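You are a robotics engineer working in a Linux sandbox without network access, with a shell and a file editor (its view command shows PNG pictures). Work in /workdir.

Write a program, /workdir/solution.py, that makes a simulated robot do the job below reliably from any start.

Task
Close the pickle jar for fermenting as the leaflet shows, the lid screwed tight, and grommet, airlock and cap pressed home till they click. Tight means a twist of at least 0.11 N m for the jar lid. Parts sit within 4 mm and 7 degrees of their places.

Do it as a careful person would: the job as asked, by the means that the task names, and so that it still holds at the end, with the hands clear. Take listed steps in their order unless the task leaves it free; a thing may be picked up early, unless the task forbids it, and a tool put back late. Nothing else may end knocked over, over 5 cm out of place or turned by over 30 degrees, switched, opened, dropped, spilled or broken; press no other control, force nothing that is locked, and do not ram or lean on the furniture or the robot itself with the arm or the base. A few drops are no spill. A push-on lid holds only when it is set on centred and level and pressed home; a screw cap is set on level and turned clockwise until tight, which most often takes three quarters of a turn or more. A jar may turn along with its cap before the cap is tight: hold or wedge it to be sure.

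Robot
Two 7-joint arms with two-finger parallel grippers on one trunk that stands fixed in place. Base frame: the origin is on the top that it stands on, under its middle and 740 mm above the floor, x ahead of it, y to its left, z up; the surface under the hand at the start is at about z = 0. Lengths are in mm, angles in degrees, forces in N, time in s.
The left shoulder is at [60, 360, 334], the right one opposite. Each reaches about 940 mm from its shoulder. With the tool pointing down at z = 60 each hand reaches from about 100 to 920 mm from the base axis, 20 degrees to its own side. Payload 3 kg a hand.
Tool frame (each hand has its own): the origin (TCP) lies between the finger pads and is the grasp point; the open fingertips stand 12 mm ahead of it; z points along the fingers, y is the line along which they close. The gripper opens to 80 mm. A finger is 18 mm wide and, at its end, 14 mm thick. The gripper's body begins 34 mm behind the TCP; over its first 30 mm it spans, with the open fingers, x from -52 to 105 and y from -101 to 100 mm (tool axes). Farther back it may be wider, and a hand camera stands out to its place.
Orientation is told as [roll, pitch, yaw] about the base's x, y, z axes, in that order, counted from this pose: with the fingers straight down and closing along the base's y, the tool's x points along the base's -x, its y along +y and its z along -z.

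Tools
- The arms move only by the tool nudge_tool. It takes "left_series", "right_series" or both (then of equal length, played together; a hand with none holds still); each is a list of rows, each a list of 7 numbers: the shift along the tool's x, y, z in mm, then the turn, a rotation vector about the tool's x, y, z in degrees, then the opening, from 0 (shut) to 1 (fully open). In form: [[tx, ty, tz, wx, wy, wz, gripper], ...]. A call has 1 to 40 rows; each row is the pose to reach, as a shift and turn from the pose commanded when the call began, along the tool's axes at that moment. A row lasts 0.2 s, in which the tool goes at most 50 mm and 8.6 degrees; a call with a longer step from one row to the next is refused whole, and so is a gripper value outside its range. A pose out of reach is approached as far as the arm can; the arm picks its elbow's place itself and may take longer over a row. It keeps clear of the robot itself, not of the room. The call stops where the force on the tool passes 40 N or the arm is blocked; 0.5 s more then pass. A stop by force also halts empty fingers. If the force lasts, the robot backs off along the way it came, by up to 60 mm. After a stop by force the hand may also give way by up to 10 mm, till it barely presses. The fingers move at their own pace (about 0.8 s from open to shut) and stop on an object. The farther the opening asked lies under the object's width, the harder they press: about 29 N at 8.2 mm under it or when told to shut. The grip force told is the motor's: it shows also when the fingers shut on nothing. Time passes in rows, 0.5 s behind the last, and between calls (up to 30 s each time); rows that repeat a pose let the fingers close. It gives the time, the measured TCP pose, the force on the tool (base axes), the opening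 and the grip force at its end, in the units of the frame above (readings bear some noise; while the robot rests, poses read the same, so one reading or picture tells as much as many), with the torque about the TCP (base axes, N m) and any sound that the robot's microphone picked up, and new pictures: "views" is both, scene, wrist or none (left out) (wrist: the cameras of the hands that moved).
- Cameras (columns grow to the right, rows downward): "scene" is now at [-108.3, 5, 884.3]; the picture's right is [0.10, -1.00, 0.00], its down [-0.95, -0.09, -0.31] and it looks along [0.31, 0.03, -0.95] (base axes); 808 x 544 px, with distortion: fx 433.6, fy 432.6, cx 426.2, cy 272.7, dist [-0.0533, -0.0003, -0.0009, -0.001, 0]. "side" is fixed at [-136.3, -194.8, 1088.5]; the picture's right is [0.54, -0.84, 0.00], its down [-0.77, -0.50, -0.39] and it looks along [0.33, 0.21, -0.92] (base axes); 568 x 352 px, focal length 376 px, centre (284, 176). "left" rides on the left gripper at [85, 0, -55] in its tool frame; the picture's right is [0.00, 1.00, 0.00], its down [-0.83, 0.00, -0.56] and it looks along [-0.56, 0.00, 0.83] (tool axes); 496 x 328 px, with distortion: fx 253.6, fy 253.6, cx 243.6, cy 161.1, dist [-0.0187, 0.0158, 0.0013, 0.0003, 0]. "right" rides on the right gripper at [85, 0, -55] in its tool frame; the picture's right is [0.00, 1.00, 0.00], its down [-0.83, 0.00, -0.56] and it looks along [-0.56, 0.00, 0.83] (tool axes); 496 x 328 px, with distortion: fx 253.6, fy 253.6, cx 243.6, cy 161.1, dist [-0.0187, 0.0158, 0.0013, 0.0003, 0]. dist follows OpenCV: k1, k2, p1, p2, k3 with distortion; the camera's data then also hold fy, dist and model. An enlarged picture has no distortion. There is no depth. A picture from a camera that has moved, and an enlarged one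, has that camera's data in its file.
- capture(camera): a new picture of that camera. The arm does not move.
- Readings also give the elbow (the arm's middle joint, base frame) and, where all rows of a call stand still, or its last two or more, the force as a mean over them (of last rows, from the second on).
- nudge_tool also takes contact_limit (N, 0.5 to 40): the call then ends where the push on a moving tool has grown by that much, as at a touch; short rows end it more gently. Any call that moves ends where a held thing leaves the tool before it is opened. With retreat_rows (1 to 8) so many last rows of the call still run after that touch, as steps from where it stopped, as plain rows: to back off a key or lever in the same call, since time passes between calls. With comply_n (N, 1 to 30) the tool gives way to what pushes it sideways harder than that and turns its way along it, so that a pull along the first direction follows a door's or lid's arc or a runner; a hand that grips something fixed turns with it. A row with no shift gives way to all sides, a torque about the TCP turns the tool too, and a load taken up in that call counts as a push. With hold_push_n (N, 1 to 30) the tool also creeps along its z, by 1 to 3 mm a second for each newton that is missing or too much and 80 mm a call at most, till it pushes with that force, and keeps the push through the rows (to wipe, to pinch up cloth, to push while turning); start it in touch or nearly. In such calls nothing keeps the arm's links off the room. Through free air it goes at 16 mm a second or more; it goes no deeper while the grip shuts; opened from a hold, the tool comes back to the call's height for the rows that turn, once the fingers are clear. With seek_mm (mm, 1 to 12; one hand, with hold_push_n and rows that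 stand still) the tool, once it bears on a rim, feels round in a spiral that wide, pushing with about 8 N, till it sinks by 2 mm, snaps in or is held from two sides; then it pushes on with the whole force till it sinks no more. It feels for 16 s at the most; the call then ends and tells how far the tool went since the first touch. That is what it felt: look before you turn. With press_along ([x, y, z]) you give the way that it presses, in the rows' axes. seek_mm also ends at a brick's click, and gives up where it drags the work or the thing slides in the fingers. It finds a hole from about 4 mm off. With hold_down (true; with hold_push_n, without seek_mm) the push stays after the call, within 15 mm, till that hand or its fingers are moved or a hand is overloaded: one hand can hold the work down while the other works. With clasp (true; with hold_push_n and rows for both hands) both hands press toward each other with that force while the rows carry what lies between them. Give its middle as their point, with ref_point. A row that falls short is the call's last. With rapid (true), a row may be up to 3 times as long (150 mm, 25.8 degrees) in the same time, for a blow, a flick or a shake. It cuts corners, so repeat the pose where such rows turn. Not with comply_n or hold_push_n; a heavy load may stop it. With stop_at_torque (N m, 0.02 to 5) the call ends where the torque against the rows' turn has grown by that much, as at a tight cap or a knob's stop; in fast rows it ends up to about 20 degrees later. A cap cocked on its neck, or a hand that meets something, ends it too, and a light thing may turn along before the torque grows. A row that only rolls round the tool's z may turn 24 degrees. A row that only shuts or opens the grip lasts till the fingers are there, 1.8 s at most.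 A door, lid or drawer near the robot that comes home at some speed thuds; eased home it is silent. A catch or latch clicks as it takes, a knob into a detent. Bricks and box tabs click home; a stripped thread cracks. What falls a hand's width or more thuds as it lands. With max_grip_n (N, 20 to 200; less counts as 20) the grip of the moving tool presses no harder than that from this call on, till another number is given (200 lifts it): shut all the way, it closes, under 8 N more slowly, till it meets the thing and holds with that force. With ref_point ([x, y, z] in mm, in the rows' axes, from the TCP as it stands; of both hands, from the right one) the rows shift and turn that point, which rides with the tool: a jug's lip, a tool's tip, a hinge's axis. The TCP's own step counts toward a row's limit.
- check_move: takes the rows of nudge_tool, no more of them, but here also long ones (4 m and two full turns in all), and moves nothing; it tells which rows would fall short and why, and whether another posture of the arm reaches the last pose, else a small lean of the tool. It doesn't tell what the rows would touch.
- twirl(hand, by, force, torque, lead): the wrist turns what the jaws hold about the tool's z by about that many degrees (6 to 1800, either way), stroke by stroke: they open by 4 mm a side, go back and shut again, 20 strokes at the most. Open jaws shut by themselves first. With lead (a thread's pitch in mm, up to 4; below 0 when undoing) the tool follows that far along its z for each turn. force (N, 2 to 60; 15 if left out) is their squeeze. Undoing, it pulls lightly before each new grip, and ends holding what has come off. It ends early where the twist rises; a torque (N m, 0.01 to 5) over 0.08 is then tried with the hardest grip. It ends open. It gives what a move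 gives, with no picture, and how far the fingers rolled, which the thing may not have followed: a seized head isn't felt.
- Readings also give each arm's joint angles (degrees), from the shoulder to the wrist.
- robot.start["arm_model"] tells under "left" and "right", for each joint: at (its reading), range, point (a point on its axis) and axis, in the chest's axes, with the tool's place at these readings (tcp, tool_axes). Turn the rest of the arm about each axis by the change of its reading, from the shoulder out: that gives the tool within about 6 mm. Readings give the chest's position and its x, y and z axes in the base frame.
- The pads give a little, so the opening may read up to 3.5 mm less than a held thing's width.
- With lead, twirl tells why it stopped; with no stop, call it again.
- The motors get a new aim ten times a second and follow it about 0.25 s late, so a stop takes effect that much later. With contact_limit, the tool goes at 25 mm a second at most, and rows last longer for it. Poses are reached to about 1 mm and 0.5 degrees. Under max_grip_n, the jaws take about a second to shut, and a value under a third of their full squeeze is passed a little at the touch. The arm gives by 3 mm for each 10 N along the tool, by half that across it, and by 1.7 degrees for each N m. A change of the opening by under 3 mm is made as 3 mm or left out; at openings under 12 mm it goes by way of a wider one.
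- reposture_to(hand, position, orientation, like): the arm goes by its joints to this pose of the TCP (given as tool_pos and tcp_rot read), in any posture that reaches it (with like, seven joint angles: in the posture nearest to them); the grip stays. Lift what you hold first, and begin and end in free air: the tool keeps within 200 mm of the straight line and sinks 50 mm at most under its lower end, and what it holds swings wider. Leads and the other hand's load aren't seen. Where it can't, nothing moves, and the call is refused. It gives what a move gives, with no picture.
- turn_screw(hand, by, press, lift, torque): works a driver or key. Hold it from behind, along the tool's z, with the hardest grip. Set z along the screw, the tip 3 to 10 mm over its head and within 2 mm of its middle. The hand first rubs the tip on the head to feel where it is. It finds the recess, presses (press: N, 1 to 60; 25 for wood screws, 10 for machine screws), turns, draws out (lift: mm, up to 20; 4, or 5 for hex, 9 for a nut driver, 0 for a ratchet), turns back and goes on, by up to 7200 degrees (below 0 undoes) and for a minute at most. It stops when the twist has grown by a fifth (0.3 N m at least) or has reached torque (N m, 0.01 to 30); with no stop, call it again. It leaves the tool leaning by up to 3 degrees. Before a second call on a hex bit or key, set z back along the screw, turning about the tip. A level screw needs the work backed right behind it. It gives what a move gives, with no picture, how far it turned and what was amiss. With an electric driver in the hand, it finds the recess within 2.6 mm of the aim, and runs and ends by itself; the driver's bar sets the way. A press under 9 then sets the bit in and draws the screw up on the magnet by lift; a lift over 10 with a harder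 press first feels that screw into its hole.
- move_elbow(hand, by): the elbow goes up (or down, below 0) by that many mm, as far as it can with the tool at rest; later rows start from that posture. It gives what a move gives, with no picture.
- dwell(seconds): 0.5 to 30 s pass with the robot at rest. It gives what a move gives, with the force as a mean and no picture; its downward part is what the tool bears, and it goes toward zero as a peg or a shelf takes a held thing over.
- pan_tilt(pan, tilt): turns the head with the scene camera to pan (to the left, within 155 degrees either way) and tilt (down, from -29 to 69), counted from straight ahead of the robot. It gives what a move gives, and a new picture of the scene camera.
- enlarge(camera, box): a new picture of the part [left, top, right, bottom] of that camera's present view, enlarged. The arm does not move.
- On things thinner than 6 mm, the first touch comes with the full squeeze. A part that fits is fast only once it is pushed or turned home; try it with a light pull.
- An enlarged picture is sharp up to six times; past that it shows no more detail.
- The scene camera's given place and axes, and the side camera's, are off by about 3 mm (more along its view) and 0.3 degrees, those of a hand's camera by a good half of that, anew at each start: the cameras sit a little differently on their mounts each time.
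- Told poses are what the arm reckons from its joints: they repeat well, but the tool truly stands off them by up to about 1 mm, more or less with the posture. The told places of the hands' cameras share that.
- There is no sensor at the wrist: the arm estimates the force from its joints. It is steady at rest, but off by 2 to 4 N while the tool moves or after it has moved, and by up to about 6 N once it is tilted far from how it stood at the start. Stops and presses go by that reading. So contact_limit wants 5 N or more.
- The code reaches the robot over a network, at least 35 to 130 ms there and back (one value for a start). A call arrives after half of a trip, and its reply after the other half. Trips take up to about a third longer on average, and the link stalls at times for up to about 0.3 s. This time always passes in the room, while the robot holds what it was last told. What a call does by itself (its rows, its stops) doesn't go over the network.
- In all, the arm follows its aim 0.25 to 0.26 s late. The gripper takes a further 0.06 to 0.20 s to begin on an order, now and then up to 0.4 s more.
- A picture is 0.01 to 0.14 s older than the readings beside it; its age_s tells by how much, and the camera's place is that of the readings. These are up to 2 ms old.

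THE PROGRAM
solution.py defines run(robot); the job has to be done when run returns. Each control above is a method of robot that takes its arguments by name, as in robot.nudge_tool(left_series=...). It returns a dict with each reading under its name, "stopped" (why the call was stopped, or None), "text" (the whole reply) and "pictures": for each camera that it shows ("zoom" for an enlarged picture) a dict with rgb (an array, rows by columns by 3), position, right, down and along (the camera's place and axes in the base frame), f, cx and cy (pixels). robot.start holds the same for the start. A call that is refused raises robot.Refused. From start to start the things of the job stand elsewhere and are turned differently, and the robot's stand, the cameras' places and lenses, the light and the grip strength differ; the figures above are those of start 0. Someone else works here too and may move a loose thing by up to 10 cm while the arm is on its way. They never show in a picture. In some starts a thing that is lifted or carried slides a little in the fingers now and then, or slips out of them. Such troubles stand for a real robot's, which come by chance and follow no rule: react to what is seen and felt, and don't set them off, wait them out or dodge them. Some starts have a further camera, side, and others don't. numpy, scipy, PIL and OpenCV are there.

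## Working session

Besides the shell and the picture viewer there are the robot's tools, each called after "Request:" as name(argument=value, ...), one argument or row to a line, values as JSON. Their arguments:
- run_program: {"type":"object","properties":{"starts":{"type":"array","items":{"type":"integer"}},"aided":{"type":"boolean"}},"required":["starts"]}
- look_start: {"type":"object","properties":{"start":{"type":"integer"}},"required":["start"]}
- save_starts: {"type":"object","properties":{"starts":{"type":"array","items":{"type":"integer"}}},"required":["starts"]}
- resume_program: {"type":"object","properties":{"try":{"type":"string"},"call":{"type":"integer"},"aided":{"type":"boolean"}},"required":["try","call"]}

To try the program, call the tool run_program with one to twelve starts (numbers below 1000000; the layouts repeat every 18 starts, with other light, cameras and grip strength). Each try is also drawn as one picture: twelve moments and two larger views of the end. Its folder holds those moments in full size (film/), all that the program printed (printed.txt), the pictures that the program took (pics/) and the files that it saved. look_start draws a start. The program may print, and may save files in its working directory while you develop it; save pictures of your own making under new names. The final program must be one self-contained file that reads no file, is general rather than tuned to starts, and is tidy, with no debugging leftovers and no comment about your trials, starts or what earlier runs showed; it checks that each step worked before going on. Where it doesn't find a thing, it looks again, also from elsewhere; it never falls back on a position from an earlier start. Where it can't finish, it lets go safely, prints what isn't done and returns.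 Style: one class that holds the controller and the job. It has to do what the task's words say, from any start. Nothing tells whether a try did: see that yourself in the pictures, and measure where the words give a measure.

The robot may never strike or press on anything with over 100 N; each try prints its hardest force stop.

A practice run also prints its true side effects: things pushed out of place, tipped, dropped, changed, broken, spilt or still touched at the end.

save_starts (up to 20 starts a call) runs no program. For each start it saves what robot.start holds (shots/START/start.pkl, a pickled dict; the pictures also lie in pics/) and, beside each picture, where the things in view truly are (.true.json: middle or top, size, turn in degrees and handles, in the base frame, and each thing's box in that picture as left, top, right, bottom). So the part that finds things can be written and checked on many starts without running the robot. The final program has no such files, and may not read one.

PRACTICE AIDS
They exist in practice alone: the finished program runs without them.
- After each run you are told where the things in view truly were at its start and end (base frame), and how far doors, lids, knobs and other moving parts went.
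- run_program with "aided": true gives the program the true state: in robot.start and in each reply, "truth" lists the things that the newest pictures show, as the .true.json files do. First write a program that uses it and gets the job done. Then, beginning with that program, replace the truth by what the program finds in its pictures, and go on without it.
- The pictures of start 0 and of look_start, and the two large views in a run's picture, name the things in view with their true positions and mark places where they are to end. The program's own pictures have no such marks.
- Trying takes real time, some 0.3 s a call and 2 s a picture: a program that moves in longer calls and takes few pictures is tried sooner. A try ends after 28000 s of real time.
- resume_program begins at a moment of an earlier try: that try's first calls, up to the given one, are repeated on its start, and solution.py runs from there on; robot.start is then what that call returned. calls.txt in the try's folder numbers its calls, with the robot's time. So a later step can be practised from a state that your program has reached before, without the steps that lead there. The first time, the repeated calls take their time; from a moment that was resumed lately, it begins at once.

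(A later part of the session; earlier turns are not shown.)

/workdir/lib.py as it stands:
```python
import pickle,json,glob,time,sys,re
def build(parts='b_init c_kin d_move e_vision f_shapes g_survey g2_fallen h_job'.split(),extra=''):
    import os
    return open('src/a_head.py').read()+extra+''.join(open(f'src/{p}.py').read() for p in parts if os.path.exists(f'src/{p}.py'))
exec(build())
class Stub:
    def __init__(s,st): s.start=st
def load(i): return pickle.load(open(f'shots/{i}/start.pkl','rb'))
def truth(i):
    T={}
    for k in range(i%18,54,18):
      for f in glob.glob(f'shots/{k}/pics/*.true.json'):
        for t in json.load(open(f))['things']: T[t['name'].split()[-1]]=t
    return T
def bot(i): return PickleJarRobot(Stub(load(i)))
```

```bash
cd /workdir && cat src/c_kin.py; cat t_view.py
```

```text
    # ------------------------------------------------------------------ arm model

    @staticmethod
    def rotation(roll, pitch, yaw):
        """The tool's axes for an orientation as the robot tells it."""
        return Rotation.from_euler("xyz", [roll, pitch, yaw], degrees=True).as_matrix() @ TOOL_DOWN

    @staticmethod
    def beads(start, end, radius):
        """A capsule as a row of balls, each x, y, z, radius."""
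        count = 2 + int(np.linalg.norm(np.subtract(end, start)) / (0.8 * radius))
        return np.c_[np.linspace(start, end, count), np.full(count, radius)]

    def frames(self, joints):
        """The frames of the right arm's base, links and tool for each row of joint angles."""
        angles = np.radians(np.atleast_2d(joints) * JOINT_SIGN + JOINT_ZERO)
        frames = np.tile(np.eye(4), (len(angles), 9, 1, 1))
        frames[:, 0, :3, 3] = self.shoulder
        for i, (offset, length, twist) in enumerate(LINKS):
            c, s = np.cos(angles[:, i]), np.sin(angles[:, i])
            ct, st = np.cos(np.radians(twist)), np.sin(np.radians(twist))
            link = frames[:, i + 1].copy()
            link[:, :3, 0] = np.c_[c, s * ct, s * st]
            link[:, :3, 1] = np.c_[-s, c * ct, c * st]
            link[:, :3, 2:] = [[0, offset], [-st, -length * st], [ct, length * ct]]
            frames[:, i + 1] = frames[:, i] @ link
        frames[:, 8] = frames[:, 7] @ [[-1, 0, 0, 0], [0, -1, 0, 0], [0, 0, 1, WRIST_TO_TCP], [0, 0, 0, 1]]
        return frames

    def tool_pose(self, hand, joints):
        """The tool's place and axes at these joint angles."""
        tool, flip = self.frames(joints)[0, 8], MIRROR[hand]
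        return tool[:3, 3] * flip, tool[:3, :3] * np.outer(flip, flip)

    def follow(self, hand, joints, places, axes, rounds):
        """Brings each posture to its pose by least joint motion, as the robot does, and tells which arrive."""
        flip = MIRROR[hand]
        joints, places, axes = np.array(joints, float), places * flip, axes * np.outer(flip, flip)
        for _ in range(rounds):
            frames = self.frames(joints)
            tool = frames[:, 8]
            hinges = frames[:, 1:8, :3, 2] * JOINT_SIGN[:, None]
            levers = (tool[:, None, :3, 3] - frames[:, 1:8, :3, 3]) / 1000
            jacobian = np.concatenate([np.cross(hinges, levers), hinges], axis=2)
            turn = Rotation.from_matrix(axes @ tool[:, :3, :3].transpose(0, 2, 1)).as_rotvec()
            error = np.c_[(places - tool[:, :3, 3]) / 1000, turn]
            gram = jacobian.transpose(0, 2, 1) @ jacobian + 1e-5 * np.eye(6)
            step = (jacobian @ np.linalg.solve(gram, error[..., None]))[..., 0]
            joints += np.degrees(step / np.maximum(1, np.abs(step).max(axis=1, keepdims=True) / 0.35))
        return joints, np.linalg.norm(error, axis=1) < 0.004

    def bulk(self, hand, joints):
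        """The centres of the balls that stand for the arm, for each row of joint angles."""
        frames = self.frames(joints)[:, self.ball_frame]
        return (np.einsum("nbij,bj->nbi", frames[..., :3, :3], self.balls[:, :3]) + frames[..., :3, 3]) * MIRROR[hand]

    @staticmethod
    def gap(centres, radii, others, other_radii):
        """The least gap between two sets of balls, for each posture."""
        squares = (centres ** 2).sum(-1)[..., None] + (others ** 2).sum(-1)[..., None, :]
        squares = squares - 2 * centres @ np.swapaxes(others, -1, -2)
        return (np.sqrt(np.maximum(squares, 0)) - radii[:, None] - other_radii).min(axis=(1, 2))

    def room_gap(self, centres, radii, ignore=()):
        """The least gap between balls and the things on the table, for each posture."""
        gaps = np.full(centres.shape[:2], 1000.0)
        for name, (place, axis) in self.things.items():
            if name in ignore:
                continue
            offset = centres - place
            radius, height = self.extent(name)
            along = offset @ axis
            across = np.linalg.norm(offset - along[..., None] * axis, axis=-1) - radius
            beyond = np.abs(along - height / 2) - height / 2
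            gaps = np.minimum(gaps, np.hypot(np.maximum(across, 0), np.maximum(beyond, 0)))
        if self.leaflet is not None:
            x, y, heading = self.leaflet
            local = np.abs((centres - [x, y, 0]) @ Rotation.from_euler("z", heading, degrees=True).as_matrix()
                           - [0, 0, LEAFLET[2] / 2])
            local[..., 1] += 0.2 * np.clip(centres[..., 2], 0, LEAFLET[2])
            gaps = np.minimum(gaps, np.linalg.norm(np.maximum(local - np.divide(LEAFLET, 2), 0), axis=-1))
        return (gaps - radii).min(axis=1)

    def fixed_gap(self, centres, radii, ignore):
        """The least gap between balls and all that stands still: the arms' feet, the mast and the things."""
        feet = np.hypot(centres[..., 0] - self.shoulder[0], np.abs(centres[..., 1]) + self.shoulder[1])
        feet = np.hypot(np.maximum(feet - FOOT_KEEP_OUT[0], 0), np.maximum(centres[..., 2] - FOOT_KEEP_OUT[1], 0))
        return np.min([(feet - radii).min(axis=1) * 2, self.gap(centres, radii, self.mast[:, :3], self.mast[:, 3]),
                       self.room_gap(centres, radii, ignore)], axis=0)

    def link_gap(self, hand, joints):
        """How far each posture keeps the links from the things, the arm off the table and the elbow from straight."""
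        centres, radii, frame = self.bulk(hand, joints), self.balls[:, 3], self.ball_frame
        links = (frame >= 3) & (frame < 8)
        return np.min([self.room_gap(centres[:, links], radii[links] + POSTURE_DOUBT), joints[:, 3] - LEAST_BEND,
                       2 * (centres[..., 2] - radii)[:, frame >= 3].min(axis=1) - 6], axis=0)

    def clearance(self, hand, joints, other_joints, ignore=()):
        """How much room each posture leaves: to the joints' ends, the robot itself and the things about."""
        centres, radii, frame = self.bulk(hand, joints), self.balls[:, 3], self.ball_frame
        other = self.bulk(self.other(hand), other_joints)[0]
        moving, far, near = frame >= 3, frame >= 6, frame <= 2
        padded = radii + np.take(KEEP_OUT, frame)
        margin = np.minimum(joints - self.joint_range[:, 0], self.joint_range[:, 1] - joints).min(axis=1)
        return np.min([
            4 * margin - 8,
            self.gap(centres[:, moving], radii[moving], other, padded),
            self.gap(centres[:, far], radii[far], centres[:, near], padded[near]),
            self.gap(centres[:, frame == 8], radii[frame == 8], centres[:, frame == 5], radii[frame == 5]) + 15,
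            self.fixed_gap(centres[:, moving], radii[moving], ignore),
            self.link_gap(hand, joints),
            (centres[:, moving, 0] - radii[moving]).min(axis=1) - REAR_LIMIT + 20,
            (np.maximum(FRONT_LIMIT - centres[..., 0], centres[..., 2] - RAILING_HEIGHT) - radii).min(axis=1),
            *(3 * np.abs(joints - dead_end)[:, :4].max(axis=1) - 24 for dead_end in self.dead_ends[hand]),
        ], axis=0)

    def load_gap(self, hand, joints, load, shifts, ignore):
        """How much room a part has, shifted so far from its pose, while the arm carries it in each posture."""
        name, place, axis = load
        points = self.surface(name, place, axis)[::3] + shifts[:, None]
        radii, arm = np.zeros(points.shape[1]), self.ball_frame <= 4
        return np.min([self.gap(points, radii, self.bulk(hand, joints)[:, arm], self.balls[arm, 3]),
                       self.gap(points, radii, self.mast[:, :3], self.mast[:, 3]),
                       self.room_gap(points, radii, ignore) + 5], axis=0)

    @staticmethod
    def finger_balls(opening):
        return np.array([[x, side * (opening / 2 + 7 + flare), z, 7]
                         for side in (-1, 1) for x in (-3, 3) for z, flare in ((6, 0), (-8, 1), (-22, 8))])

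    def hand_gap(self, places, axes, opening, ignore):
        """The room that the hand alone, with its fingers so far open, has at each pose."""
        body, fingers = ((places[:, None] + np.einsum("nij,bj->nbi", axes, balls[:, :3]), balls[:, 3])
                         for balls in (self.balls[self.ball_frame == 8], self.finger_balls(opening)))
        return np.min([self.fixed_gap(*fingers, ignore), self.fixed_gap(*body, set(ignore) - {"block"}),
                       2 * (body[0][..., 2] - body[1]).min(axis=1) - 6], axis=0)

    def postures(self, hand, places, axes):
        """Several postures for each pose, with the elbow in different places, and the pose that each reaches."""
        swivels = np.arange(-90, 91, 30)
        index = np.repeat(np.arange(len(places)), len(swivels))
        reach = places[index] * MIRROR[hand] - self.shoulder
        bearing = np.degrees(np.arctan2(reach[:, 1], reach[:, 0]))
        yaw = np.degrees(np.arctan2(-axes[index, 0, 1], axes[index, 1, 1])) * MIRROR[hand][1]
        joints = np.tile([0.0, 25, 0, 125, 0, 30, 0], (len(index), 1))
        joints[:, 2] = np.tile(swivels, len(places))
        joints[:, 0], joints[:, 4], joints[:, 6] = bearing - joints[:, 2], -joints[:, 2] / 2, bearing - yaw
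        joints, reached = self.follow(hand, joints, places[index], axes[index], 25)
        middle = self.joint_range.mean(axis=1)
        joints = (joints - middle + 180) % 360 - 180 + middle
        reached &= ((joints > self.joint_range[:, 0]) & (joints < self.joint_range[:, 1])).all(axis=1)
        return joints[reached], index[reached]

    def plan(self, hands, options, opening=0.0, ignore=(), load=None, wrist_spare=0.0):
        """Ranks ways of reaching one of the options (place, axes, cost, way out) from travel height.

        Each plan names the hand, its posture at the top of the approach and how the other arm is parked.
        """
        places, axes, costs, ways_out = (np.array(column) for column in zip(*options))
        # Each further attempt favours other options, so that it sees and takes things from another side.
        costs = costs + np.random.default_rng(self.attempt).uniform(0, 12 * bool(self.attempt), len(costs))
        spare = self.hand_gap(places, axes, opening, ignore)
        usable = np.argsort(costs - np.minimum(spare, AMPLE) + 1e3 * (spare <= 0))[:min(150, (spare > 0).sum())]
        plans = []
        for hand in hands if len(usable) else ():
            joints, index = self.postures(hand, places[usable], axes[usable])
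            wrist = np.abs(joints[:, 6] - self.joint_range[6].mean())
            joints, index, wrist = (a[wrist < 160 - wrist_spare] for a in (joints, usable[index], wrist))
            for heading in PARK_HEADINGS if len(index) else ():
                effort = costs[index] + 0.03 * np.abs(joints[:, 4]) + 0.01 * wrist
                effort = effort + (0 if self.parked[self.other(hand)] == heading else 3)
                room = np.minimum(self.clearance(hand, joints, np.array([-heading, *PARKED]), ignore), spare[index])
                best = np.argsort(effort - np.minimum(room, AMPLE) + 1e3 * (room <= 0))[:min(14, (room > 0).sum())]
                if len(best):
                    plans += self.trace(hand, heading, joints[best], places[index[best]], axes[index[best]],
                                        ways_out[index[best]], room[best], effort[best], ignore, load)
        return sorted(plans, key=lambda plan: -plan["score"])

    def trace(self, hand, heading, joints, places, axes, ways_out, room, effort, ignore, load):
        """Follows each posture from its pose back up to travel height, straight or slanting."""
        slants = np.array([[0, 0, 0], [110, 0, 0], [0, 110, 0], [0, -110, 0], [-80, 0, 0]])
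        pick = np.repeat(np.arange(len(joints)), len(slants))
        slants = np.tile(slants, (len(joints), 1))
        joints, places, axes, room = joints[pick], places[pick], axes[pick], room[pick]
        lifts, hovers = places + LIFT * UP, places + ways_out[pick]
        tops = hovers + slants
        tops[:, 2] = np.maximum(hovers[:, 2], TRAVEL_HEIGHT)
        parked = np.array([-heading, *PARKED])
        for stops in np.r_[np.linspace(lifts, hovers, 3), np.linspace(hovers, tops, 9)[1:]]:
            joints, reached = self.follow(hand, joints, stops, axes, 3)
            room = np.where(reached, np.minimum(room, self.clearance(hand, joints, parked, ignore)), -1)
            if load:
                room = np.minimum(room, self.load_gap(hand, joints, load, stops - places, ignore))
        scores = np.minimum(room, AMPLE) - effort[pick] - 0.02 * np.linalg.norm(slants, axis=1)
        return [dict(hand=hand, park=heading, joints=joints[i], top=tops[i], hover=hovers[i], place=places[i],
                     axes=axes[i], room=room[i], score=scores[i]) for i in np.flatnonzero(room > 0)]
from lib import *
def restore(f):
    d=pickle.load(open(f,'rb')); i=int(re.search(r'start(\d+)',f).group(1)); j=bot(i%18)
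    j.reading=d['reading']; j.things=d['things']; j.held=d['held']; j.done=d['done']; j.leaflet=d['leaflet']
    j.picture=lambda c:d['view']
    return j,d
if __name__=='__main__':
  for f in sys.argv[1:]:
    j,d=restore(f); v=j.view(d['view']); print(f,'uncovered',(v['cover']>0).mean(),j.search([v],'press',j.things['press'][0][:2],(125,125)))
    v=j.look(['right'])[0]; print('   with leaflet',(v['cover']>0).mean(),j.search([v],'press',j.things['press'][0][:2],(125,125)))
```

```bash
cd /workdir && awk '/== mount bell/{f=1} f' runs/021_start52/log.txt | cut -c1-220 | head -120
```

```text
== mount bell
== pick_up bell
 891.9 nudge r [156.5, 16.5, 319.9] [-0.3, -41.2, 179.8] F [-2.0, -0.3, -0.2] Mz -0.15 w 41.6 0.2   
 893.1 nudge r [156.9, 16.3, 400.2] [0.3, -41.1, 179.8] F [-2.9, -0.7, 0.0] Mz -0.16 w 41.6 0.0   
 896.3 repos l [-58.4, 682.5, 763.6] [-0.2, 0.0, 110.1] F [-0.6, -3.1, -0.2] Mz -0.09 w 41.2 0.1   
 900.2 repos r [363.2, 322.7, 400.0] [-0.1, -0.1, 40.0] F [-2.1, 1.0, -0.3] Mz -0.06 w 41.6 0.0   
   plan ('right', 'park', 110.0, 'room', 7, [56.3, 45.9, 22.1, 41.8, -15.7, 94.3, 30.9])
 901.1 nudge r [363.0, 322.7, 399.9] [-0.1, 0.0, 40.1] F [-2.0, 1.3, -0.2] Mz -0.07 w 41.6 0.0  {'max_grip_n': 200} 
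 904.2 nudge r [251.1, 323.1, 113.5] [-0.2, -0.1, 40.1] F [-0.1, 0.1, 1.2] Mz 0.05 w 41.6 0.1   
   FIT147 bell [250.3, 322.1, 0.0] moved [-2.2, -0.4, 0.0] lean 0.0 q 0.56 err [0.3, 1.1, -0.5] tilt 0
 905.6 nudge r [250.6, 322.1, 69.3] [0.5, 0.2, 40.0] F [-1.0, 1.0, 0.8] Mz -0.02 w 41.6 0.1   
 906.4 nudge r [250.7, 322.0, 68.5] [-0.2, 0.0, 40.0] F [-1.5, 1.4, 1.5] Mz 0.0 w 41.6 0.1   
   FIT148 bell [250.5, 322.3, 0.0] moved [0.2, 0.2, 0.0] lean 0.0 q 0.50 err [0.5, 1.3, -0.5] tilt 0
 908.5 nudge r [250.7, 322.1, 42.9] [-0.2, 0.0, 40.0] F [-1.9, -0.6, 1.3] Mz 0.13 w 41.6 0.1  {'contact_limit': 8} 
 910.9 nudge r [250.7, 321.9, 42.7] [-0.2, 0.0, 40.0] F [-1.9, -0.5, 1.4] Mz 0.12 w 21.2 19.3  {'max_grip_n': 20} 
 912.5 nudge r [250.4, 322.1, 69.4] [-0.2, 0.0, 40.0] F [-1.9, 1.3, -0.6] Mz -0.16 w 21.2 18.9   
   FIT149 bell [249.9, 321.5, 27.4] moved [-0.4, -0.4, 0.7] lean 0.8 q 0.45 err [0.1, -0.3, 0.9] tilt 0
 913.9 nudge r [250.3, 322.1, 69.1] [-0.2, 0.0, 40.0] F [-2.0, 1.2, -0.5] Mz -0.16 w 33.2 0.1  {'max_grip_n': 200} 
 917.5 dwell r [250.3, 322.1, 69.1] [-0.2, 0.0, 40.0] F [-1.8, 1.4, -0.6] Mz -0.17 w 33.2 0.1  {'seconds': 3} 
 918.7 nudge r [250.3, 322.1, 69.1] [-0.2, 0.0, 40.0] F [-2.1, 1.2, -0.6] Mz -0.16 w 78.8 0.1  {'max_grip_n': 200} 
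   DROPPED bell
!! mount RuntimeError('the bell is not in the right hand')
== recover bell
 919.6 nudge r [252.4, 322.2, 112.9] [0.2, -0.2, 40.0] F [-1.8, 0.8, 0.5] Mz 0.0 w 78.8 0.0   
 922.0 nudge r [362.9, 322.1, 399.5] [0.0, -0.1, 39.6] F [-1.2, 0.6, -0.6] Mz -0.03 w 78.8 0.1   
== survey
 927.1 repos r [266.5, -220.0, 468.8] [0.2, 33.9, 15.2] F [-3.0, 0.8, 0.6] Mz 0.12 w 78.8 0.0   
   plan ('right', 'park', 110.0, 'room', 76, [69.1, -40.2, -30.2, 129.0, -0.3, 116.0, 35.0])
 932.2 repos r [383.8, -477.7, 763.4] [0.0, 0.2, -19.8] F [-1.4, -0.5, -0.4] Mz -0.15 w 78.8 0.2   
 938.6 repos l [266.4, 240.3, 469.2] [-0.2, 34.0, 14.8] F [-1.2, -2.7, 2.2] Mz -0.09 w 41.2 0.0   
   plan ('left', 'park', 20.0, 'room', 66, [-105.8, 57.0, 141.2, 135.3, -0.1, 108.2, 69.4])
   search lid 4 [156.0, 16.0, 157.0] 0.59 err [3.0, 1.0, 0.0] tilt 0
   search cap 4 [202.5, -305.0, 0.0] 0.73 err [0.5, 3.0, -0.5] tilt 0
   search bell 4 [250.0, 322.5, 0.0] 0.49 err [0.0, 1.5, -0.5] tilt 0
   search bell 4 [252.5, 325.0, 0.0] 0.51 err [2.5, 4.0, -0.5] tilt 0
   search bell 4 [250.0, 322.5, 0.0] 0.52 err [0.0, 1.5, -0.5] tilt 0
   search bell 4 [247.5, 312.5, 0.0] 0.51 err [-2.5, -8.5, -0.5] tilt 0
 946.8 repos l [-58.2, 682.6, 762.9] [0.1, 0.0, 109.8] F [0.5, -2.5, 0.9] Mz 0.07 w 41.2 0.1   
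 949.3 repos r [255.7, 211.2, 399.8] [-0.1, 14.9, -0.2] F [-0.9, -0.9, -0.1] Mz -0.14 w 78.8 0.0   
   plan ('right', 'park', 110.0, 'room', 15, [33.9, 13.8, 36.9, 93.5, 5.9, 80.5, 69.2])
 950.2 nudge r [256.1, 211.1, 400.0] [0.0, 14.9, -0.1] F [-1.5, -1.6, -0.2] Mz -0.13 w 78.8 0.1  {'max_grip_n': 200} 
 953.0 nudge r [256.0, 320.9, 139.6] [0.0, 14.9, -0.1] F [-0.8, -1.7, 1.1] Mz -0.03 w 78.8 0.1   
 956.1 nudge r [257.9, 210.7, 400.1] [0.2, 15.2, 0.3] F [-0.6, 0.0, -0.6] Mz -0.05 w 78.8 0.1   
 959.0 repos r [251.6, 272.0, 400.2] [-0.2, -17.9, 90.2] F [-1.5, -0.5, -0.9] Mz -0.14 w 78.8 0.1   
   plan ('right', 'park', 110.0, 'room', 3, [67.1, 8.3, 5.1, 103.1, 6.0, 51.6, -20.9])
 959.9 nudge r [251.6, 271.9, 400.1] [-0.2, -17.9, 90.0] F [-1.1, -0.3, -0.9] Mz -0.13 w 78.8 0.1  {'max_grip_n': 200} 
 962.7 nudge r [250.4, 271.7, 126.5] [0.0, -18.2, 90.0] F [-2.8, 0.0, 0.9] Mz 0.0 w 78.8 0.0   
   SIL156 bell 2 views [250.0, 322.5, 23.5] [250.2, 322.1, 21.2] tilt 178 q 0.95
   END [-0.0, -0.0, -1.0] -0.10
   END [0.0, 0.0, 1.0] 0.50
   LOCATE bell True [250.0, 322.5, 36.0] tilt 0 err [0.2, 1.1, -2.0] tilt 0
== mount bell
== pick_up bell
 966.6 nudge r [252.3, 271.7, 400.3] [0.3, -17.9, 89.9] F [-1.9, 1.1, 0.1] Mz -0.12 w 78.8 0.0   
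 969.1 repos r [360.4, 321.9, 399.5] [0.0, 0.1, 30.0] F [-3.3, -0.8, 1.5] Mz 0.03 w 78.8 0.1   
   plan ('right', 'park', 110.0, 'room', 8, [56.1, 45.1, 22.2, 43.3, -15.6, 93.7, 41.2])
 970.4 nudge r [360.5, 321.8, 399.7] [0.0, 0.1, 30.1] F [-3.0, -0.6, 1.6] Mz 0.03 w 41.8 0.1  {'max_grip_n': 200} 
 973.5 nudge r [250.0, 322.8, 111.5] [0.0, 0.1, 30.1] F [-1.7, -0.1, 1.5] Mz 0.03 w 41.8 0.1   
   FIT159 bell [251.4, 322.6, -1.5] moved [1.2, 0.5, 0.0] lean 0.0 q 0.52 err [1.4, 1.6, -2.0] tilt 0
 974.8 nudge r [251.6, 322.8, 67.4] [0.0, 0.1, 30.1] F [-1.8, 0.6, 1.7] Mz 0.09 w 41.8 0.1   
   FIT160 bell [252.2, 323.2, -1.5] moved [0.8, 0.6, 0.0] lean 0.0 q 0.41 err [2.2, 2.2, -2.0] tilt 0
 977.0 nudge r [251.9, 322.8, 41.6] [-0.1, -0.2, 29.7] F [-0.4, -0.7, 1.1] Mz 0.08 w 41.8 0.0  {'contact_limit': 8} 
 979.4 nudge r [252.1, 322.4, 41.5] [-0.1, -0.3, 29.7] F [-0.7, -1.3, 1.0] Mz 0.08 w 21.4 17.4  {'max_grip_n': 20} 
 981.0 nudge r [252.2, 322.6, 67.6] [-0.1, -0.3, 29.7] F [-1.3, 0.3, 0.0] Mz -0.15 w 21.4 17.7   
   FIT161 bell [250.1, 321.3, 26.3] moved [-1.6, -0.9, 1.7] lean 2.2 q 0.49 err [0.8, 0.8, 0.8] tilt 0
== set_down
!! set_down RuntimeError('there is no free spot for the bell')
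!! mount RuntimeError('there is no free spot for the bell')
== recover bell
 982.5 nudge r [250.1, 322.0, 111.1] [0.2, 0.1, 30.1] F [-1.0, 0.2, -0.8] Mz 0.02 w 21.4 17.8   
 984.9 nudge r [360.1, 321.6, 401.2] [-0.2, -0.2, 29.7] F [-1.9, 0.1, 0.2] Mz -0.01 w 21.4 17.4   
== survey
 988.9 repos r [271.1, -231.6, 466.0] [0.1, 34.2, 0.1] F [-1.6, 0.0, 0.5] Mz 0.04 w 21.4 18.1   
   plan ('right', 'park', 110.0, 'room', 78, [63.1, -43.0, -30.5, 131.7, 3.0, 112.5, 44.9])
 993.6 repos r [271.3, 228.7, 465.5] [-0.2, 34.2, -0.1] F [-2.2, 0.8, 0.5] Mz -0.01 w 21.4 17.8   
   plan ('right', 'park', 110.0, 'room', 29, [18.0, 38.1, 66.4, 69.9, -0.9, 98.9, 80.8])
   search lid 4 [156.0, 16.0, 157.0] 0.59 err [3.0, 1.0, 0.0] tilt 0
   search cap 4 [202.5, -305.0, 0.0] 0.73 err [0.5, 3.0, -0.5] tilt 0
 997.4 repos r [469.9, 223.3, 465.6] [-0.1, 34.1, -60.3] F [-1.3, -1.1, 0.5] Mz -0.1 w 21.4 18.0   
   plan ('right', 'park', 110.0, 'room', 36, [37.7, 22.2, 12.4, 75.9, 28.8, 72.7, 102.3])
   search lid 7 [156.0, 16.0, 157.0] 0.62 err [3.0, 1.0, 0.0] tilt 0
   search cap 7 [205.0, -305.0, 0.0] 0.75 err [3.0, 3.0, -0.5] tilt 0
== mount bell
== set_down
!! set_down RuntimeError('there is no free spot for the bell')
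!! mount RuntimeError('there is no free spot for the bell')
== recover bell
== set_down
!! set_down RuntimeError('there is no free spot for the bell')
!! recover RuntimeError('there is no free spot for the bell')
== recover bell
== set_down
!! set_down RuntimeError('there is no free spot for the bell')
!! recover RuntimeError('there is no free spot for the bell')
== retire
== set_down
!! set_down RuntimeError('there is no free spot for the bell')
1007.8 nudge r [469.7, 223.3, 281.1] [-0.1, 34.1, -60.3] F [-1.7, -0.2, 1.3] Mz 0.01 w 21.4 17.5  {'contact_limit': 6.0} [": the force on the tool changed by as much as was asked; the commanded pose now lies on the row's
1008.8 nudge r [469.7, 223.3, 281.0] [-0.1, 34.1, -60.3] F [-1.5, -0.4, 0.2] Mz -0.05 w 31.5 0.1  {'max_grip_n': 200} ['heard: thud']
1010.4 nudge r [469.6, 223.3, 325.7] [-0.1, 34.0, -60.3] F [-1.1, -0.6, -0.8] Mz -0.18 w 31.5 0.0   
1011.6 nudge r [469.8, 222.8, 400.6] [-0.1, 34.0, -60.3] F [-1.6, -0.3, -1.2] Mz -0.18 w 31.5 0.1   
```

```bash
cd /workdir && for s in 56 57 58 59; do echo "#### $s"; grep -E "^(==|!!)|SIL|END|LOCATE|SLANT|DROPPED|WAY" runs/021_start$s/log.txt | grep -v -E "^== (survey|inspect|mount)|^!! mount|free spot|== set_down"| awk '/DROPPED|!!/{f=1} f' | cut -c1-150 | uniq | head -50; done
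```

```text
#### 56
!! pick_up RuntimeError('the lid does not stand where it was seen')
== recover lid
== pick_up lid
== insert lid
== screw_lid right
== pick_up grommet
   DROPPED grommet
== recover grommet
   SIL069 grommet 4 views [342.5, -95.0, 31.0] [342.8, -94.5, 30.8] tilt 3 q 0.91
   LOCATE grommet True [342.5, -95.0, 36.0] tilt 0 err [-0.2, -0.5, -0.2] tilt 0
== pick_up grommet
== insert grommet
== pick_up airlock
   DROPPED airlock
== recover airlock
   SIL095 airlock 4 views [195.0, -150.0, 16.5] [193.1, -148.9, 16.5] tilt 90 q 0.90
   LOCATE airlock True [207.5, -157.5, 24.0] tilt 90 err [-0.1, -0.3, 0.5] tilt 90
== pick_up airlock
== insert airlock
   SLANT 40 lean 0
== pick_up bell
!! pick_up RuntimeError('no hand can reach the bell')
== recover bell
== pick_up bell
!! pick_up RuntimeError('no hand can reach the bell')
== recover bell
   SIL121 bell 2 views [165.0, 322.5, 21.5] [166.6, 320.5, 20.8] tilt 177 q 0.96
   END [-0.0, -0.0, -1.0] -0.10
   END [0.0, 0.0, 1.0] 0.51
   LOCATE bell True [165.0, 322.5, 24.0] tilt 0 err [0.6, -0.5, -2.0] tilt 0
== pick_up bell
!! pick_up RuntimeError('no hand can reach the bell')
== recover bell
   SIL140 bell 2 views [165.0, 322.5, 21.0] [166.4, 320.8, 20.5] tilt 177 q 0.97
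   END [-0.0, -0.0, -1.0] -0.10
   END [0.0, 0.0, 1.0] 0.52
   LOCATE bell True [165.0, 320.0, 36.0] tilt 0 err [0.4, -0.2, -2.0] tilt 0
== pick_up bell
!! pick_up RuntimeError('no hand can reach the bell')
== recover bell
   SIL159 bell 2 views [165.0, 322.5, 21.0] [166.7, 320.4, 20.9] tilt 178 q 0.96
   END [-0.0, -0.0, -1.0] -0.10
   END [0.0, 0.0, 1.0] 0.51
   LOCATE bell True [165.0, 320.0, 36.0] tilt 0 err [0.7, -0.6, -2.0] tilt 0
== pick_up bell
!! pick_up RuntimeError('no hand can reach the bell')
== retire
#### 57
   DROPPED grommet
== recover grommet
   SIL060 grommet 4 views [282.5, -107.5, 31.5] [282.3, -106.5, 30.6] tilt 2 q 0.88
   LOCATE grommet True [285.0, -107.5, 24.0] tilt 0 err [0.3, 0.5, -0.4] tilt 0
== pick_up grommet
== insert grommet
== pick_up airlock
   DROPPED airlock
== recover airlock
   SIL086 airlock 4 views [307.5, -162.5, 53.5] [306.7, -163.8, 62.8] tilt 1 q 0.83
   LOCATE airlock True [310.0, -165.0, 66.0] tilt 0 err [-0.3, 0.2, 0.8] tilt 0
== pick_up airlock
== insert airlock
== pick_up bell
   DROPPED bell
== recover bell
   SIL111 bell 3 views [255.0, 332.5, 21.0] [255.5, 333.1, 21.0] tilt 179 q 0.93
   END [-0.0, -0.0, -1.0] -0.10
   END [0.0, 0.0, 1.0] 0.37
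   LOCATE bell True [257.5, 335.0, 36.0] tilt 0 err [-0.5, 0.1, -2.0] tilt 0
== pick_up bell
== recover bell
== retire
#### 58
   DROPPED grommet
== recover grommet
   SIL072 grommet 4 views [267.5, -192.5, 31.0] [266.7, -192.8, 30.5] tilt 5 q 0.91
   LOCATE grommet True [267.5, -187.5, 36.0] tilt 0 err [-0.3, 0.2, -0.5] tilt 0
== pick_up grommet
== insert grommet
== pick_up airlock
   DROPPED airlock
== recover airlock
   SIL097 airlock 3 views [457.5, -597.5, 16.5] [459.1, -596.9, 16.9] tilt 89 q 0.88
   LOCATE airlock True [445.0, -600.0, 24.0] tilt 89 err [-0.3, -0.4, 0.6] tilt 90
== pick_up airlock
!! pick_up RuntimeError('the right hand does not get where it should (stopped in row 5 (right hand): the held thing left the tool; the commanded pose 
== recover airlock
   SIL112 airlock 3 views [445.0, -620.0, 16.5] [447.3, -619.0, 16.4] tilt 90 q 0.87
   LOCATE airlock True [432.5, -617.5, 24.0] tilt 90 err [-0.1, -0.6, 0.5] tilt 90
== pick_up airlock
== insert airlock
   SLANT 38 lean 0
== pick_up bell
   DROPPED bell
== recover bell
   LOCATE bell False [45.0, 237.5, 36.0] [44.0, 240.0, 22.0] 0
!! recover RuntimeError('the bell was not found again')
== recover bell
   LOCATE bell False [45.0, 240.0, 36.0] [44.0, 240.0, 22.0] 0
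!! recover RuntimeError('the bell was not found again')
== recover bell
   LOCATE bell False [45.0, 240.0, 36.0] [44.0, 240.0, 22.0] 0
!! recover RuntimeError('the bell was not found again')
== recover bell
   LOCATE bell False [45.0, 240.0, 36.0] [44.0, 240.0, 22.0] 0
!! recover RuntimeError('the bell was not found again')
== retire
#### 59
   DROPPED grommet
== recover grommet
   SIL067 grommet 4 views [127.5, 107.5, 36.0] [127.8, 106.8, 38.3] tilt 57 q 0.89
   LOCATE grommet True [127.5, 110.0, 36.0] tilt 57 err [0.5, -0.1, -0.8] tilt 59
== pick_up grommet
== insert grommet
== tamp grommet
== pick_up airlock
   DROPPED airlock
== recover airlock
   LOCATE airlock False [-107.5, 232.5, 12.0] [-90.0, 255.0, 16.0] 90
   LOCATE airlock False [70.0, -277.5, 24.0] [-90.0, 255.0, 16.0] 90
   LOCATE airlock False [65.0, 275.0, 12.0] [-90.0, 255.0, 16.0] 90
!! recover RuntimeError('the airlock was not found again')
== recover airlock
   LOCATE airlock False [125.0, -372.5, 12.0] [-90.0, 255.0, 16.0] 90
   LOCATE airlock False [-87.5, 255.0, 24.0] [-90.0, 255.0, 16.0] 90
   LOCATE airlock False [125.0, 347.5, 12.0] [-90.0, 255.0, 16.0] 90
!! recover RuntimeError('the airlock was not found again')
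== recover airlock
   LOCATE airlock False [125.0, -370.0, 12.0] [-90.0, 255.0, 16.0] 90
   LOCATE airlock False [-55.0, -430.0, 12.0] [-90.0, 255.0, 16.0] 90
   LOCATE airlock False [-62.5, 255.0, 66.0] [-90.0, 255.0, 16.0] 90
!! recover RuntimeError('the airlock was not found again')
== recover airlock
   LOCATE airlock False [122.5, -367.5, 12.0] [-90.0, 255.0, 16.0] 90
   LOCATE airlock False [-55.0, -430.0, 12.0] [-90.0, 255.0, 16.0] 90
   LOCATE airlock False [-60.0, 232.5, 66.0] [-90.0, 255.0, 16.0] 90
!! recover RuntimeError('the airlock was not found again')
== retire
```

```bash
cd /workdir && for s in 60 61 62 63; do echo "#### $s"; grep -E "^(==|!!)|SIL|END|LOCATE|SLANT|DROPPED|WAY|passed its limit" runs/021_start$s/log.txt | grep -v -E "^== (survey|inspect|mount)|^!! mount|free spot|== set_down"| awk '/DROPPED|!!/{f=1} f' | cut -c1-190 | uniq | head -50; done
```

```text
#### 60
   DROPPED grommet
== recover grommet
   SIL071 grommet 4 views [410.0, -12.5, 9.5] [409.6, -10.8, 10.1] tilt 61 q 0.88
   LOCATE grommet True [410.0, -12.5, 12.0] tilt 61 err [0.5, -0.1, 0.7] tilt 59
== pick_up grommet
== insert grommet
   SLANT 41 lean 0
 522.9 nudge l [204.2, 41.2, 206.1] [0.0, -41.9, -150.1] F [-2.4, 0.0, 3.0] Mz 0.06 w 22.4 22.5 [107, -30, -61, 161, 22, 44, -116]  [': the force on the tool passed its limit at 41 N (the re
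== tamp grommet
== pick_up airlock
   DROPPED airlock
== recover airlock
   SIL100 airlock 4 views [457.5, -77.5, 16.5] [454.3, -75.2, 15.9] tilt 91 q 0.91
   LOCATE airlock True [465.0, -90.0, 24.0] tilt 91 err [0.2, 0.1, 0.9] tilt 90
== pick_up airlock
== insert airlock
!! insert RuntimeError('the lid does not stand where it was seen')
== recover airlock
== insert airlock
!! insert RuntimeError('the lid does not stand where it was seen')
== recover airlock
   SLANT 49 lean 90
   SIL133 airlock 4 views [415.0, -75.0, 16.5] [414.0, -72.0, 15.7] tilt 91 q 0.90
   LOCATE airlock True [417.5, -90.0, 24.0] tilt 91 err [0.5, 0.5, 1.1] tilt 90
== pick_up airlock
== insert airlock
   SLANT 43 lean 0
== pick_up bell
   DROPPED bell
== recover bell
   SIL159 bell 4 views [292.5, 225.0, 23.5] [292.0, 225.7, 21.4] tilt 179 q 0.95
   END [-0.0, -0.0, -1.0] -0.10
   END [0.0, 0.0, 1.0] 0.47
   LOCATE bell True [292.5, 225.0, 36.0] tilt 0 err [0.0, 0.7, -2.0] tilt 0
== pick_up bell
== recover bell
== retire
#### 61
   DROPPED grommet
== recover grommet
   SIL060 grommet 4 views [282.5, -115.0, 31.5] [282.5, -114.1, 29.1] tilt 7 q 0.91
   LOCATE grommet True [285.0, -117.5, 24.0] tilt 0 err [-0.5, -0.1, -1.9] tilt 0
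== pick_up grommet
== insert grommet
 429.5 nudge r [230.0, 39.0, 203.7] [0.0, 0.0, -45.3] F [-1.9, -1.1, -0.2] Mz -0.05 w 21.6 20.0 [27, -10, 41, 148, 10, 39, 105]  [': the force on the tool passed its limit at 40 N (the readi
== tamp grommet
== pick_up airlock
   DROPPED airlock
== recover airlock
   SIL089 airlock 4 views [422.5, -62.5, 17.0] [422.4, -61.9, 15.3] tilt 90 q 0.89
   LOCATE airlock True [420.0, -80.0, 12.0] tilt 90 err [-1.3, -0.3, 0.8] tilt 90
== pick_up airlock
== insert airlock
   SLANT 42 lean 0
== pick_up bell
   DROPPED bell
== recover bell
   SIL114 bell 3 views [137.5, 247.5, 23.5] [137.9, 247.7, 22.0] tilt 0 q 0.96
   END [0.0, 0.0, 1.0] 0.40
   END [-0.0, -0.0, -1.0] -0.10
   LOCATE bell True [137.5, 245.0, 36.0] tilt 0 err [-0.1, -0.3, -2.0] tilt 0
== pick_up bell
!! pick_up RuntimeError('the bell does not stand where it was seen')
== recover bell
   SIL149 bell 2 views [137.5, 247.5, 22.0] [138.0, 247.7, 21.4] tilt 1 q 0.97
   END [0.0, 0.0, 1.0] 0.41
   END [-0.0, -0.0, -1.0] -0.10
   LOCATE bell True [140.0, 247.5, 12.0] tilt 0 err [-0.0, -0.3, -2.0] tilt 0
== pick_up bell
== recover bell
== retire
#### 62
!! set_down RuntimeError('the left hand does not get where it should (stopped in row 9 (left hand): the held thing left the tool; the commanded pose is now the measured one)')
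== recover press
== pick_up press
== insert press
== pick_up weight
== insert weight
== pick_up lid
== insert lid
== screw_lid left
== pick_up grommet
   DROPPED grommet
== recover grommet
   WAY not clear
   SIL076 grommet 4 views [452.5, -10.0, 12.0] [453.4, -9.5, 10.2] tilt 89 q 0.90
   LOCATE grommet True [450.0, -7.5, 12.0] tilt 89 err [-0.0, 0.1, 0.9] tilt 90
== pick_up grommet
== insert grommet
!! insert RuntimeError('the left arm was stopped on its way: stopped (left hand): the held thing left the tool; the commanded pose is now the measured one')
== recover grommet
 577.9 nudge r [-90.7, -81.0, 202.6] [0.3, -4.5, 90.3] F [0.4, -0.4, 2.7] Mz 0.01 w 78.8 0.0 [-12, 50, 121, 167, -56, 55, 68]  [': the force on the tool passed its limit at 40 N (the reading
!! recover RuntimeError('the right hand does not get where it should (stopped in row 10 (right hand): the force on the tool passed its limit at 40 N (the readings are from after the stop); t
== recover grommet
 635.1 nudge l [-90.6, 93.1, 202.8] [-0.4, -4.4, -90.2] F [0.0, -1.0, 0.5] Mz 0.04 w 80.0 0.1 [-13, 52, 122, 169, -56, 57, 69]  [': the force on the tool passed its limit at 40 N (the readin
!! recover RuntimeError('the left hand does not get where it should (stopped in row 10 (left hand): the force on the tool passed its limit at 40 N (the readings are from after the stop); the
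== recover grommet
   LOCATE grommet False [47.5, -40.0, 12.0] [260.0, -224.0, -729.0] 90
   LOCATE grommet False [-5.0, -60.0, 36.0] [260.0, -224.0, -729.0] 90
 710.6 nudge l [-103.3, 94.8, 202.7] [-0.2, -4.5, -90.4] F [0.4, -0.9, 2.7] Mz -0.01 w 80.0 0.1 [139, -34, -22, 172, -23, 38, 48]  [': the force on the tool passed its limit at 50 N (the rea
!! recover RuntimeError('the left hand does not get where it should (stopped in row 10 (left hand): the force on the tool passed its limit at 50 N (the readings are from after the stop); the
== retire
#### 63
   DROPPED grommet
== recover grommet
   SIL067 grommet 4 views [322.5, -77.5, 34.0] [322.9, -76.7, 35.2] tilt 29 q 0.91
   LOCATE grommet True [322.5, -75.0, 24.0] tilt 29 err [-0.0, 0.5, -0.6] tilt 29
== pick_up grommet
== insert grommet
   SLANT 39 lean 0
== tamp grommet
== pick_up airlock
   DROPPED airlock
== recover airlock
   SIL095 airlock 4 views [347.5, -132.5, 66.0] [347.6, -131.8, 61.8] tilt 2 q 0.89
   LOCATE airlock True [347.5, -130.0, 66.0] tilt 0 err [0.6, 1.2, -0.2] tilt 0
== pick_up airlock
== insert airlock
== pick_up bell
   DROPPED bell
== recover bell
   SIL121 bell 4 views [195.0, 257.5, 26.0] [195.3, 256.3, 21.5] tilt 0 q 0.95
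   END [0.0, 0.0, 1.0] 0.36
   END [-0.0, -0.0, -1.0] -0.10
   LOCATE bell True [192.5, 260.0, 36.0] tilt 0 err [-0.7, 0.3, -2.0] tilt 0
== pick_up bell
== recover bell
== retire
```

```bash
cd /workdir && cat lib.py; cat t_chain.py; awk '/== mount bell/{f=1} f' runs/021_start56/log.txt | cut -c1-200 | head -24; ls runs/021_start56 | tail -40 | tr '\n' ' '
```

```text
import pickle,json,glob,time,sys,re
def build(parts='b_init c_kin d_move e_vision f_shapes g_survey g2_fallen h_job'.split(),extra=''):
    import os
    return open('src/a_head.py').read()+extra+''.join(open(f'src/{p}.py').read() for p in parts if os.path.exists(f'src/{p}.py'))
exec(build())
class Stub:
    def __init__(s,st): s.start=st
def load(i): return pickle.load(open(f'shots/{i}/start.pkl','rb'))
def truth(i):
    T={}
    for k in range(i%18,54,18):
      for f in glob.glob(f'shots/{k}/pics/*.true.json'):
        for t in json.load(open(f))['things']: T[t['name'].split()[-1]]=t
    return T
def bot(i): return PickleJarRobot(Stub(load(i)))
from lib import *
from multiprocessing import Pool
def chains(name):
    C=[]
    for r in sorted(glob.glob('runs/01[89]_*')):
        cur=None;base=None
        for f in sorted(glob.glob(r+'/fit*.pkl')):
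            n=f.split('_')[-1][:-4]
            if n not in (name,PARTS[name].base): continue
            d=pickle.load(open(f,'rb')); held=len(d['spans'])==3 and d['spans'][0]==7
            if n==name and held:
                if d['place'][2]<60 and cur is None: cur=[]
                if cur is not None: cur.append(d)
                if cur and base is not None and d['place'][2]>150 and len(cur)>=3: C.append((f,cur,base)); cur=None
            elif n==name: cur=None; base=None
            elif cur: base=d
    return C
def ev(a):
    name,shape,trust=a; j=bot(0); O=[]
    if shape: SHAPES[name]=shape
    for f,cur,b in CH[name]:
        P,R,_=cur[0]['picture']['hand']; off,ax=(cur[0]['place']-P)@R,cur[0]['axis']@R
        for d in cur:
            P,R,_=d['picture']['hand']; pl,axw,q=P+R@off,R@ax,0
            if trust<9: pl,axw,q=j.fit(d['picture'],name,pl,axw,d['freedoms'],d['spans'],(),trust)
            off,ax=(pl-P)@R,axw@R
        t=d['truth'][name]; tb=b['truth'][PARTS[name].base]
        e=pl+axw*t['size'][2]/2-t['centre']; eb=b['out'][0]-tb['centre']; eb[2]=0; x=j.unit(R[:,0]*[1,1,0])
        O.append(((e-eb)@x,(e-eb)@R[:,1],e[2],np.degrees(np.arccos(min(1,axw[2])))-t['tilt'],q))
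    O=np.array(O); return '%s %s %s n%d mean %s sd %s max %s'%(name,shape or '',trust,len(O),O.mean(0).round(1),O.std(0).round(1),np.abs(O).max(0).round(1)[:4])
if __name__=='__main__':
    names=sys.argv[1].split(); CH={n:chains(n) for n in names}
    jobs=eval(sys.argv[2])
    with Pool(8) as p: print('\n'.join(p.map(ev,jobs)))
== mount bell
== pick_up bell
!! pick_up RuntimeError('no hand can reach the bell')
!! mount RuntimeError('no hand can reach the bell')
== recover bell
 675.1 nudge l [171.8, 60.0, 319.3] [0.1, -40.3, -150.0] F [-0.9, 0.2, 1.6] Mz 0.04 w 41.4 0.0   
 676.3 nudge l [172.3, 60.2, 400.2] [0.1, -40.3, -150.1] F [-0.4, -0.5, 2.3] Mz 0.01 w 41.4 0.0   
== survey
 683.5 repos l [268.5, -218.9, 465.1] [0.2, 33.8, 15.1] F [-2.8, -0.1, 3.6] Mz 0.09 w 41.4 0.0   
   plan ('left', 'park', 80.0, 'room', 46, [4.2, 31.4, 74.2, 85.1, 4.0, 85.0, 90.4])
 689.7 repos l [267.6, 241.1, 465.7] [-0.2, 34.0, 14.9] F [-2.3, -0.5, 3.2] Mz 0.17 w 41.4 0.0   
   plan ('left', 'park', 80.0, 'room', 68, [-110.6, 53.9, 143.2, 135.6, 1.6, 108.0, 65.1])
   search lid 4 [172.0, 60.0, 157.0] 0.56 err [1.0, 1.0, 0.0] tilt 0
   search cap 4 [-5.0, -170.0, 0.0] 0.70 err [0.0, -2.0, -0.5] tilt 0
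   search bell 4 [165.0, 322.5, 0.0] 0.69 err [-1.0, 1.5, -0.5] tilt 0
== mount bell
== pick_up bell
!! pick_up RuntimeError('no hand can reach the bell')
!! mount RuntimeError('no hand can reach the bell')
== recover bell
== survey
 698.0 repos l [269.7, -228.8, 465.4] [-0.1, 33.9, 0.1] F [-1.8, 0.2, 3.5] Mz 0.18 w 41.4 0.0   
   plan ('left', 'park', 80.0, 'room', 29, [18.0, 38.0, 66.5, 70.1, -0.9, 98.7, 80.9])
 703.6 repos l [269.5, 231.5, 464.9] [-0.2, 34.0, -0.1] F [-1.2, -0.4, 4.5] Mz 0.06 w 41.4 0.0   
view116.pkl view117.pkl view118.pkl view119.pkl view120.pkl view122.pkl view123.pkl view125.pkl view126.pkl view128.pkl view129.pkl view130.pkl view131.pkl view132.pkl view133.pkl view134.pkl view135.pkl view136.pkl view137.pkl view138.pkl view139.pkl view141.pkl view142.pkl view144.pkl view145.pkl view146.pkl view147.pkl view148.pkl view149.pkl view150.pkl view151.pkl view152.pkl view153.pkl view154.pkl view155.pkl view156.pkl view157.pkl view158.pkl view160.pkl view161.pkl 
```

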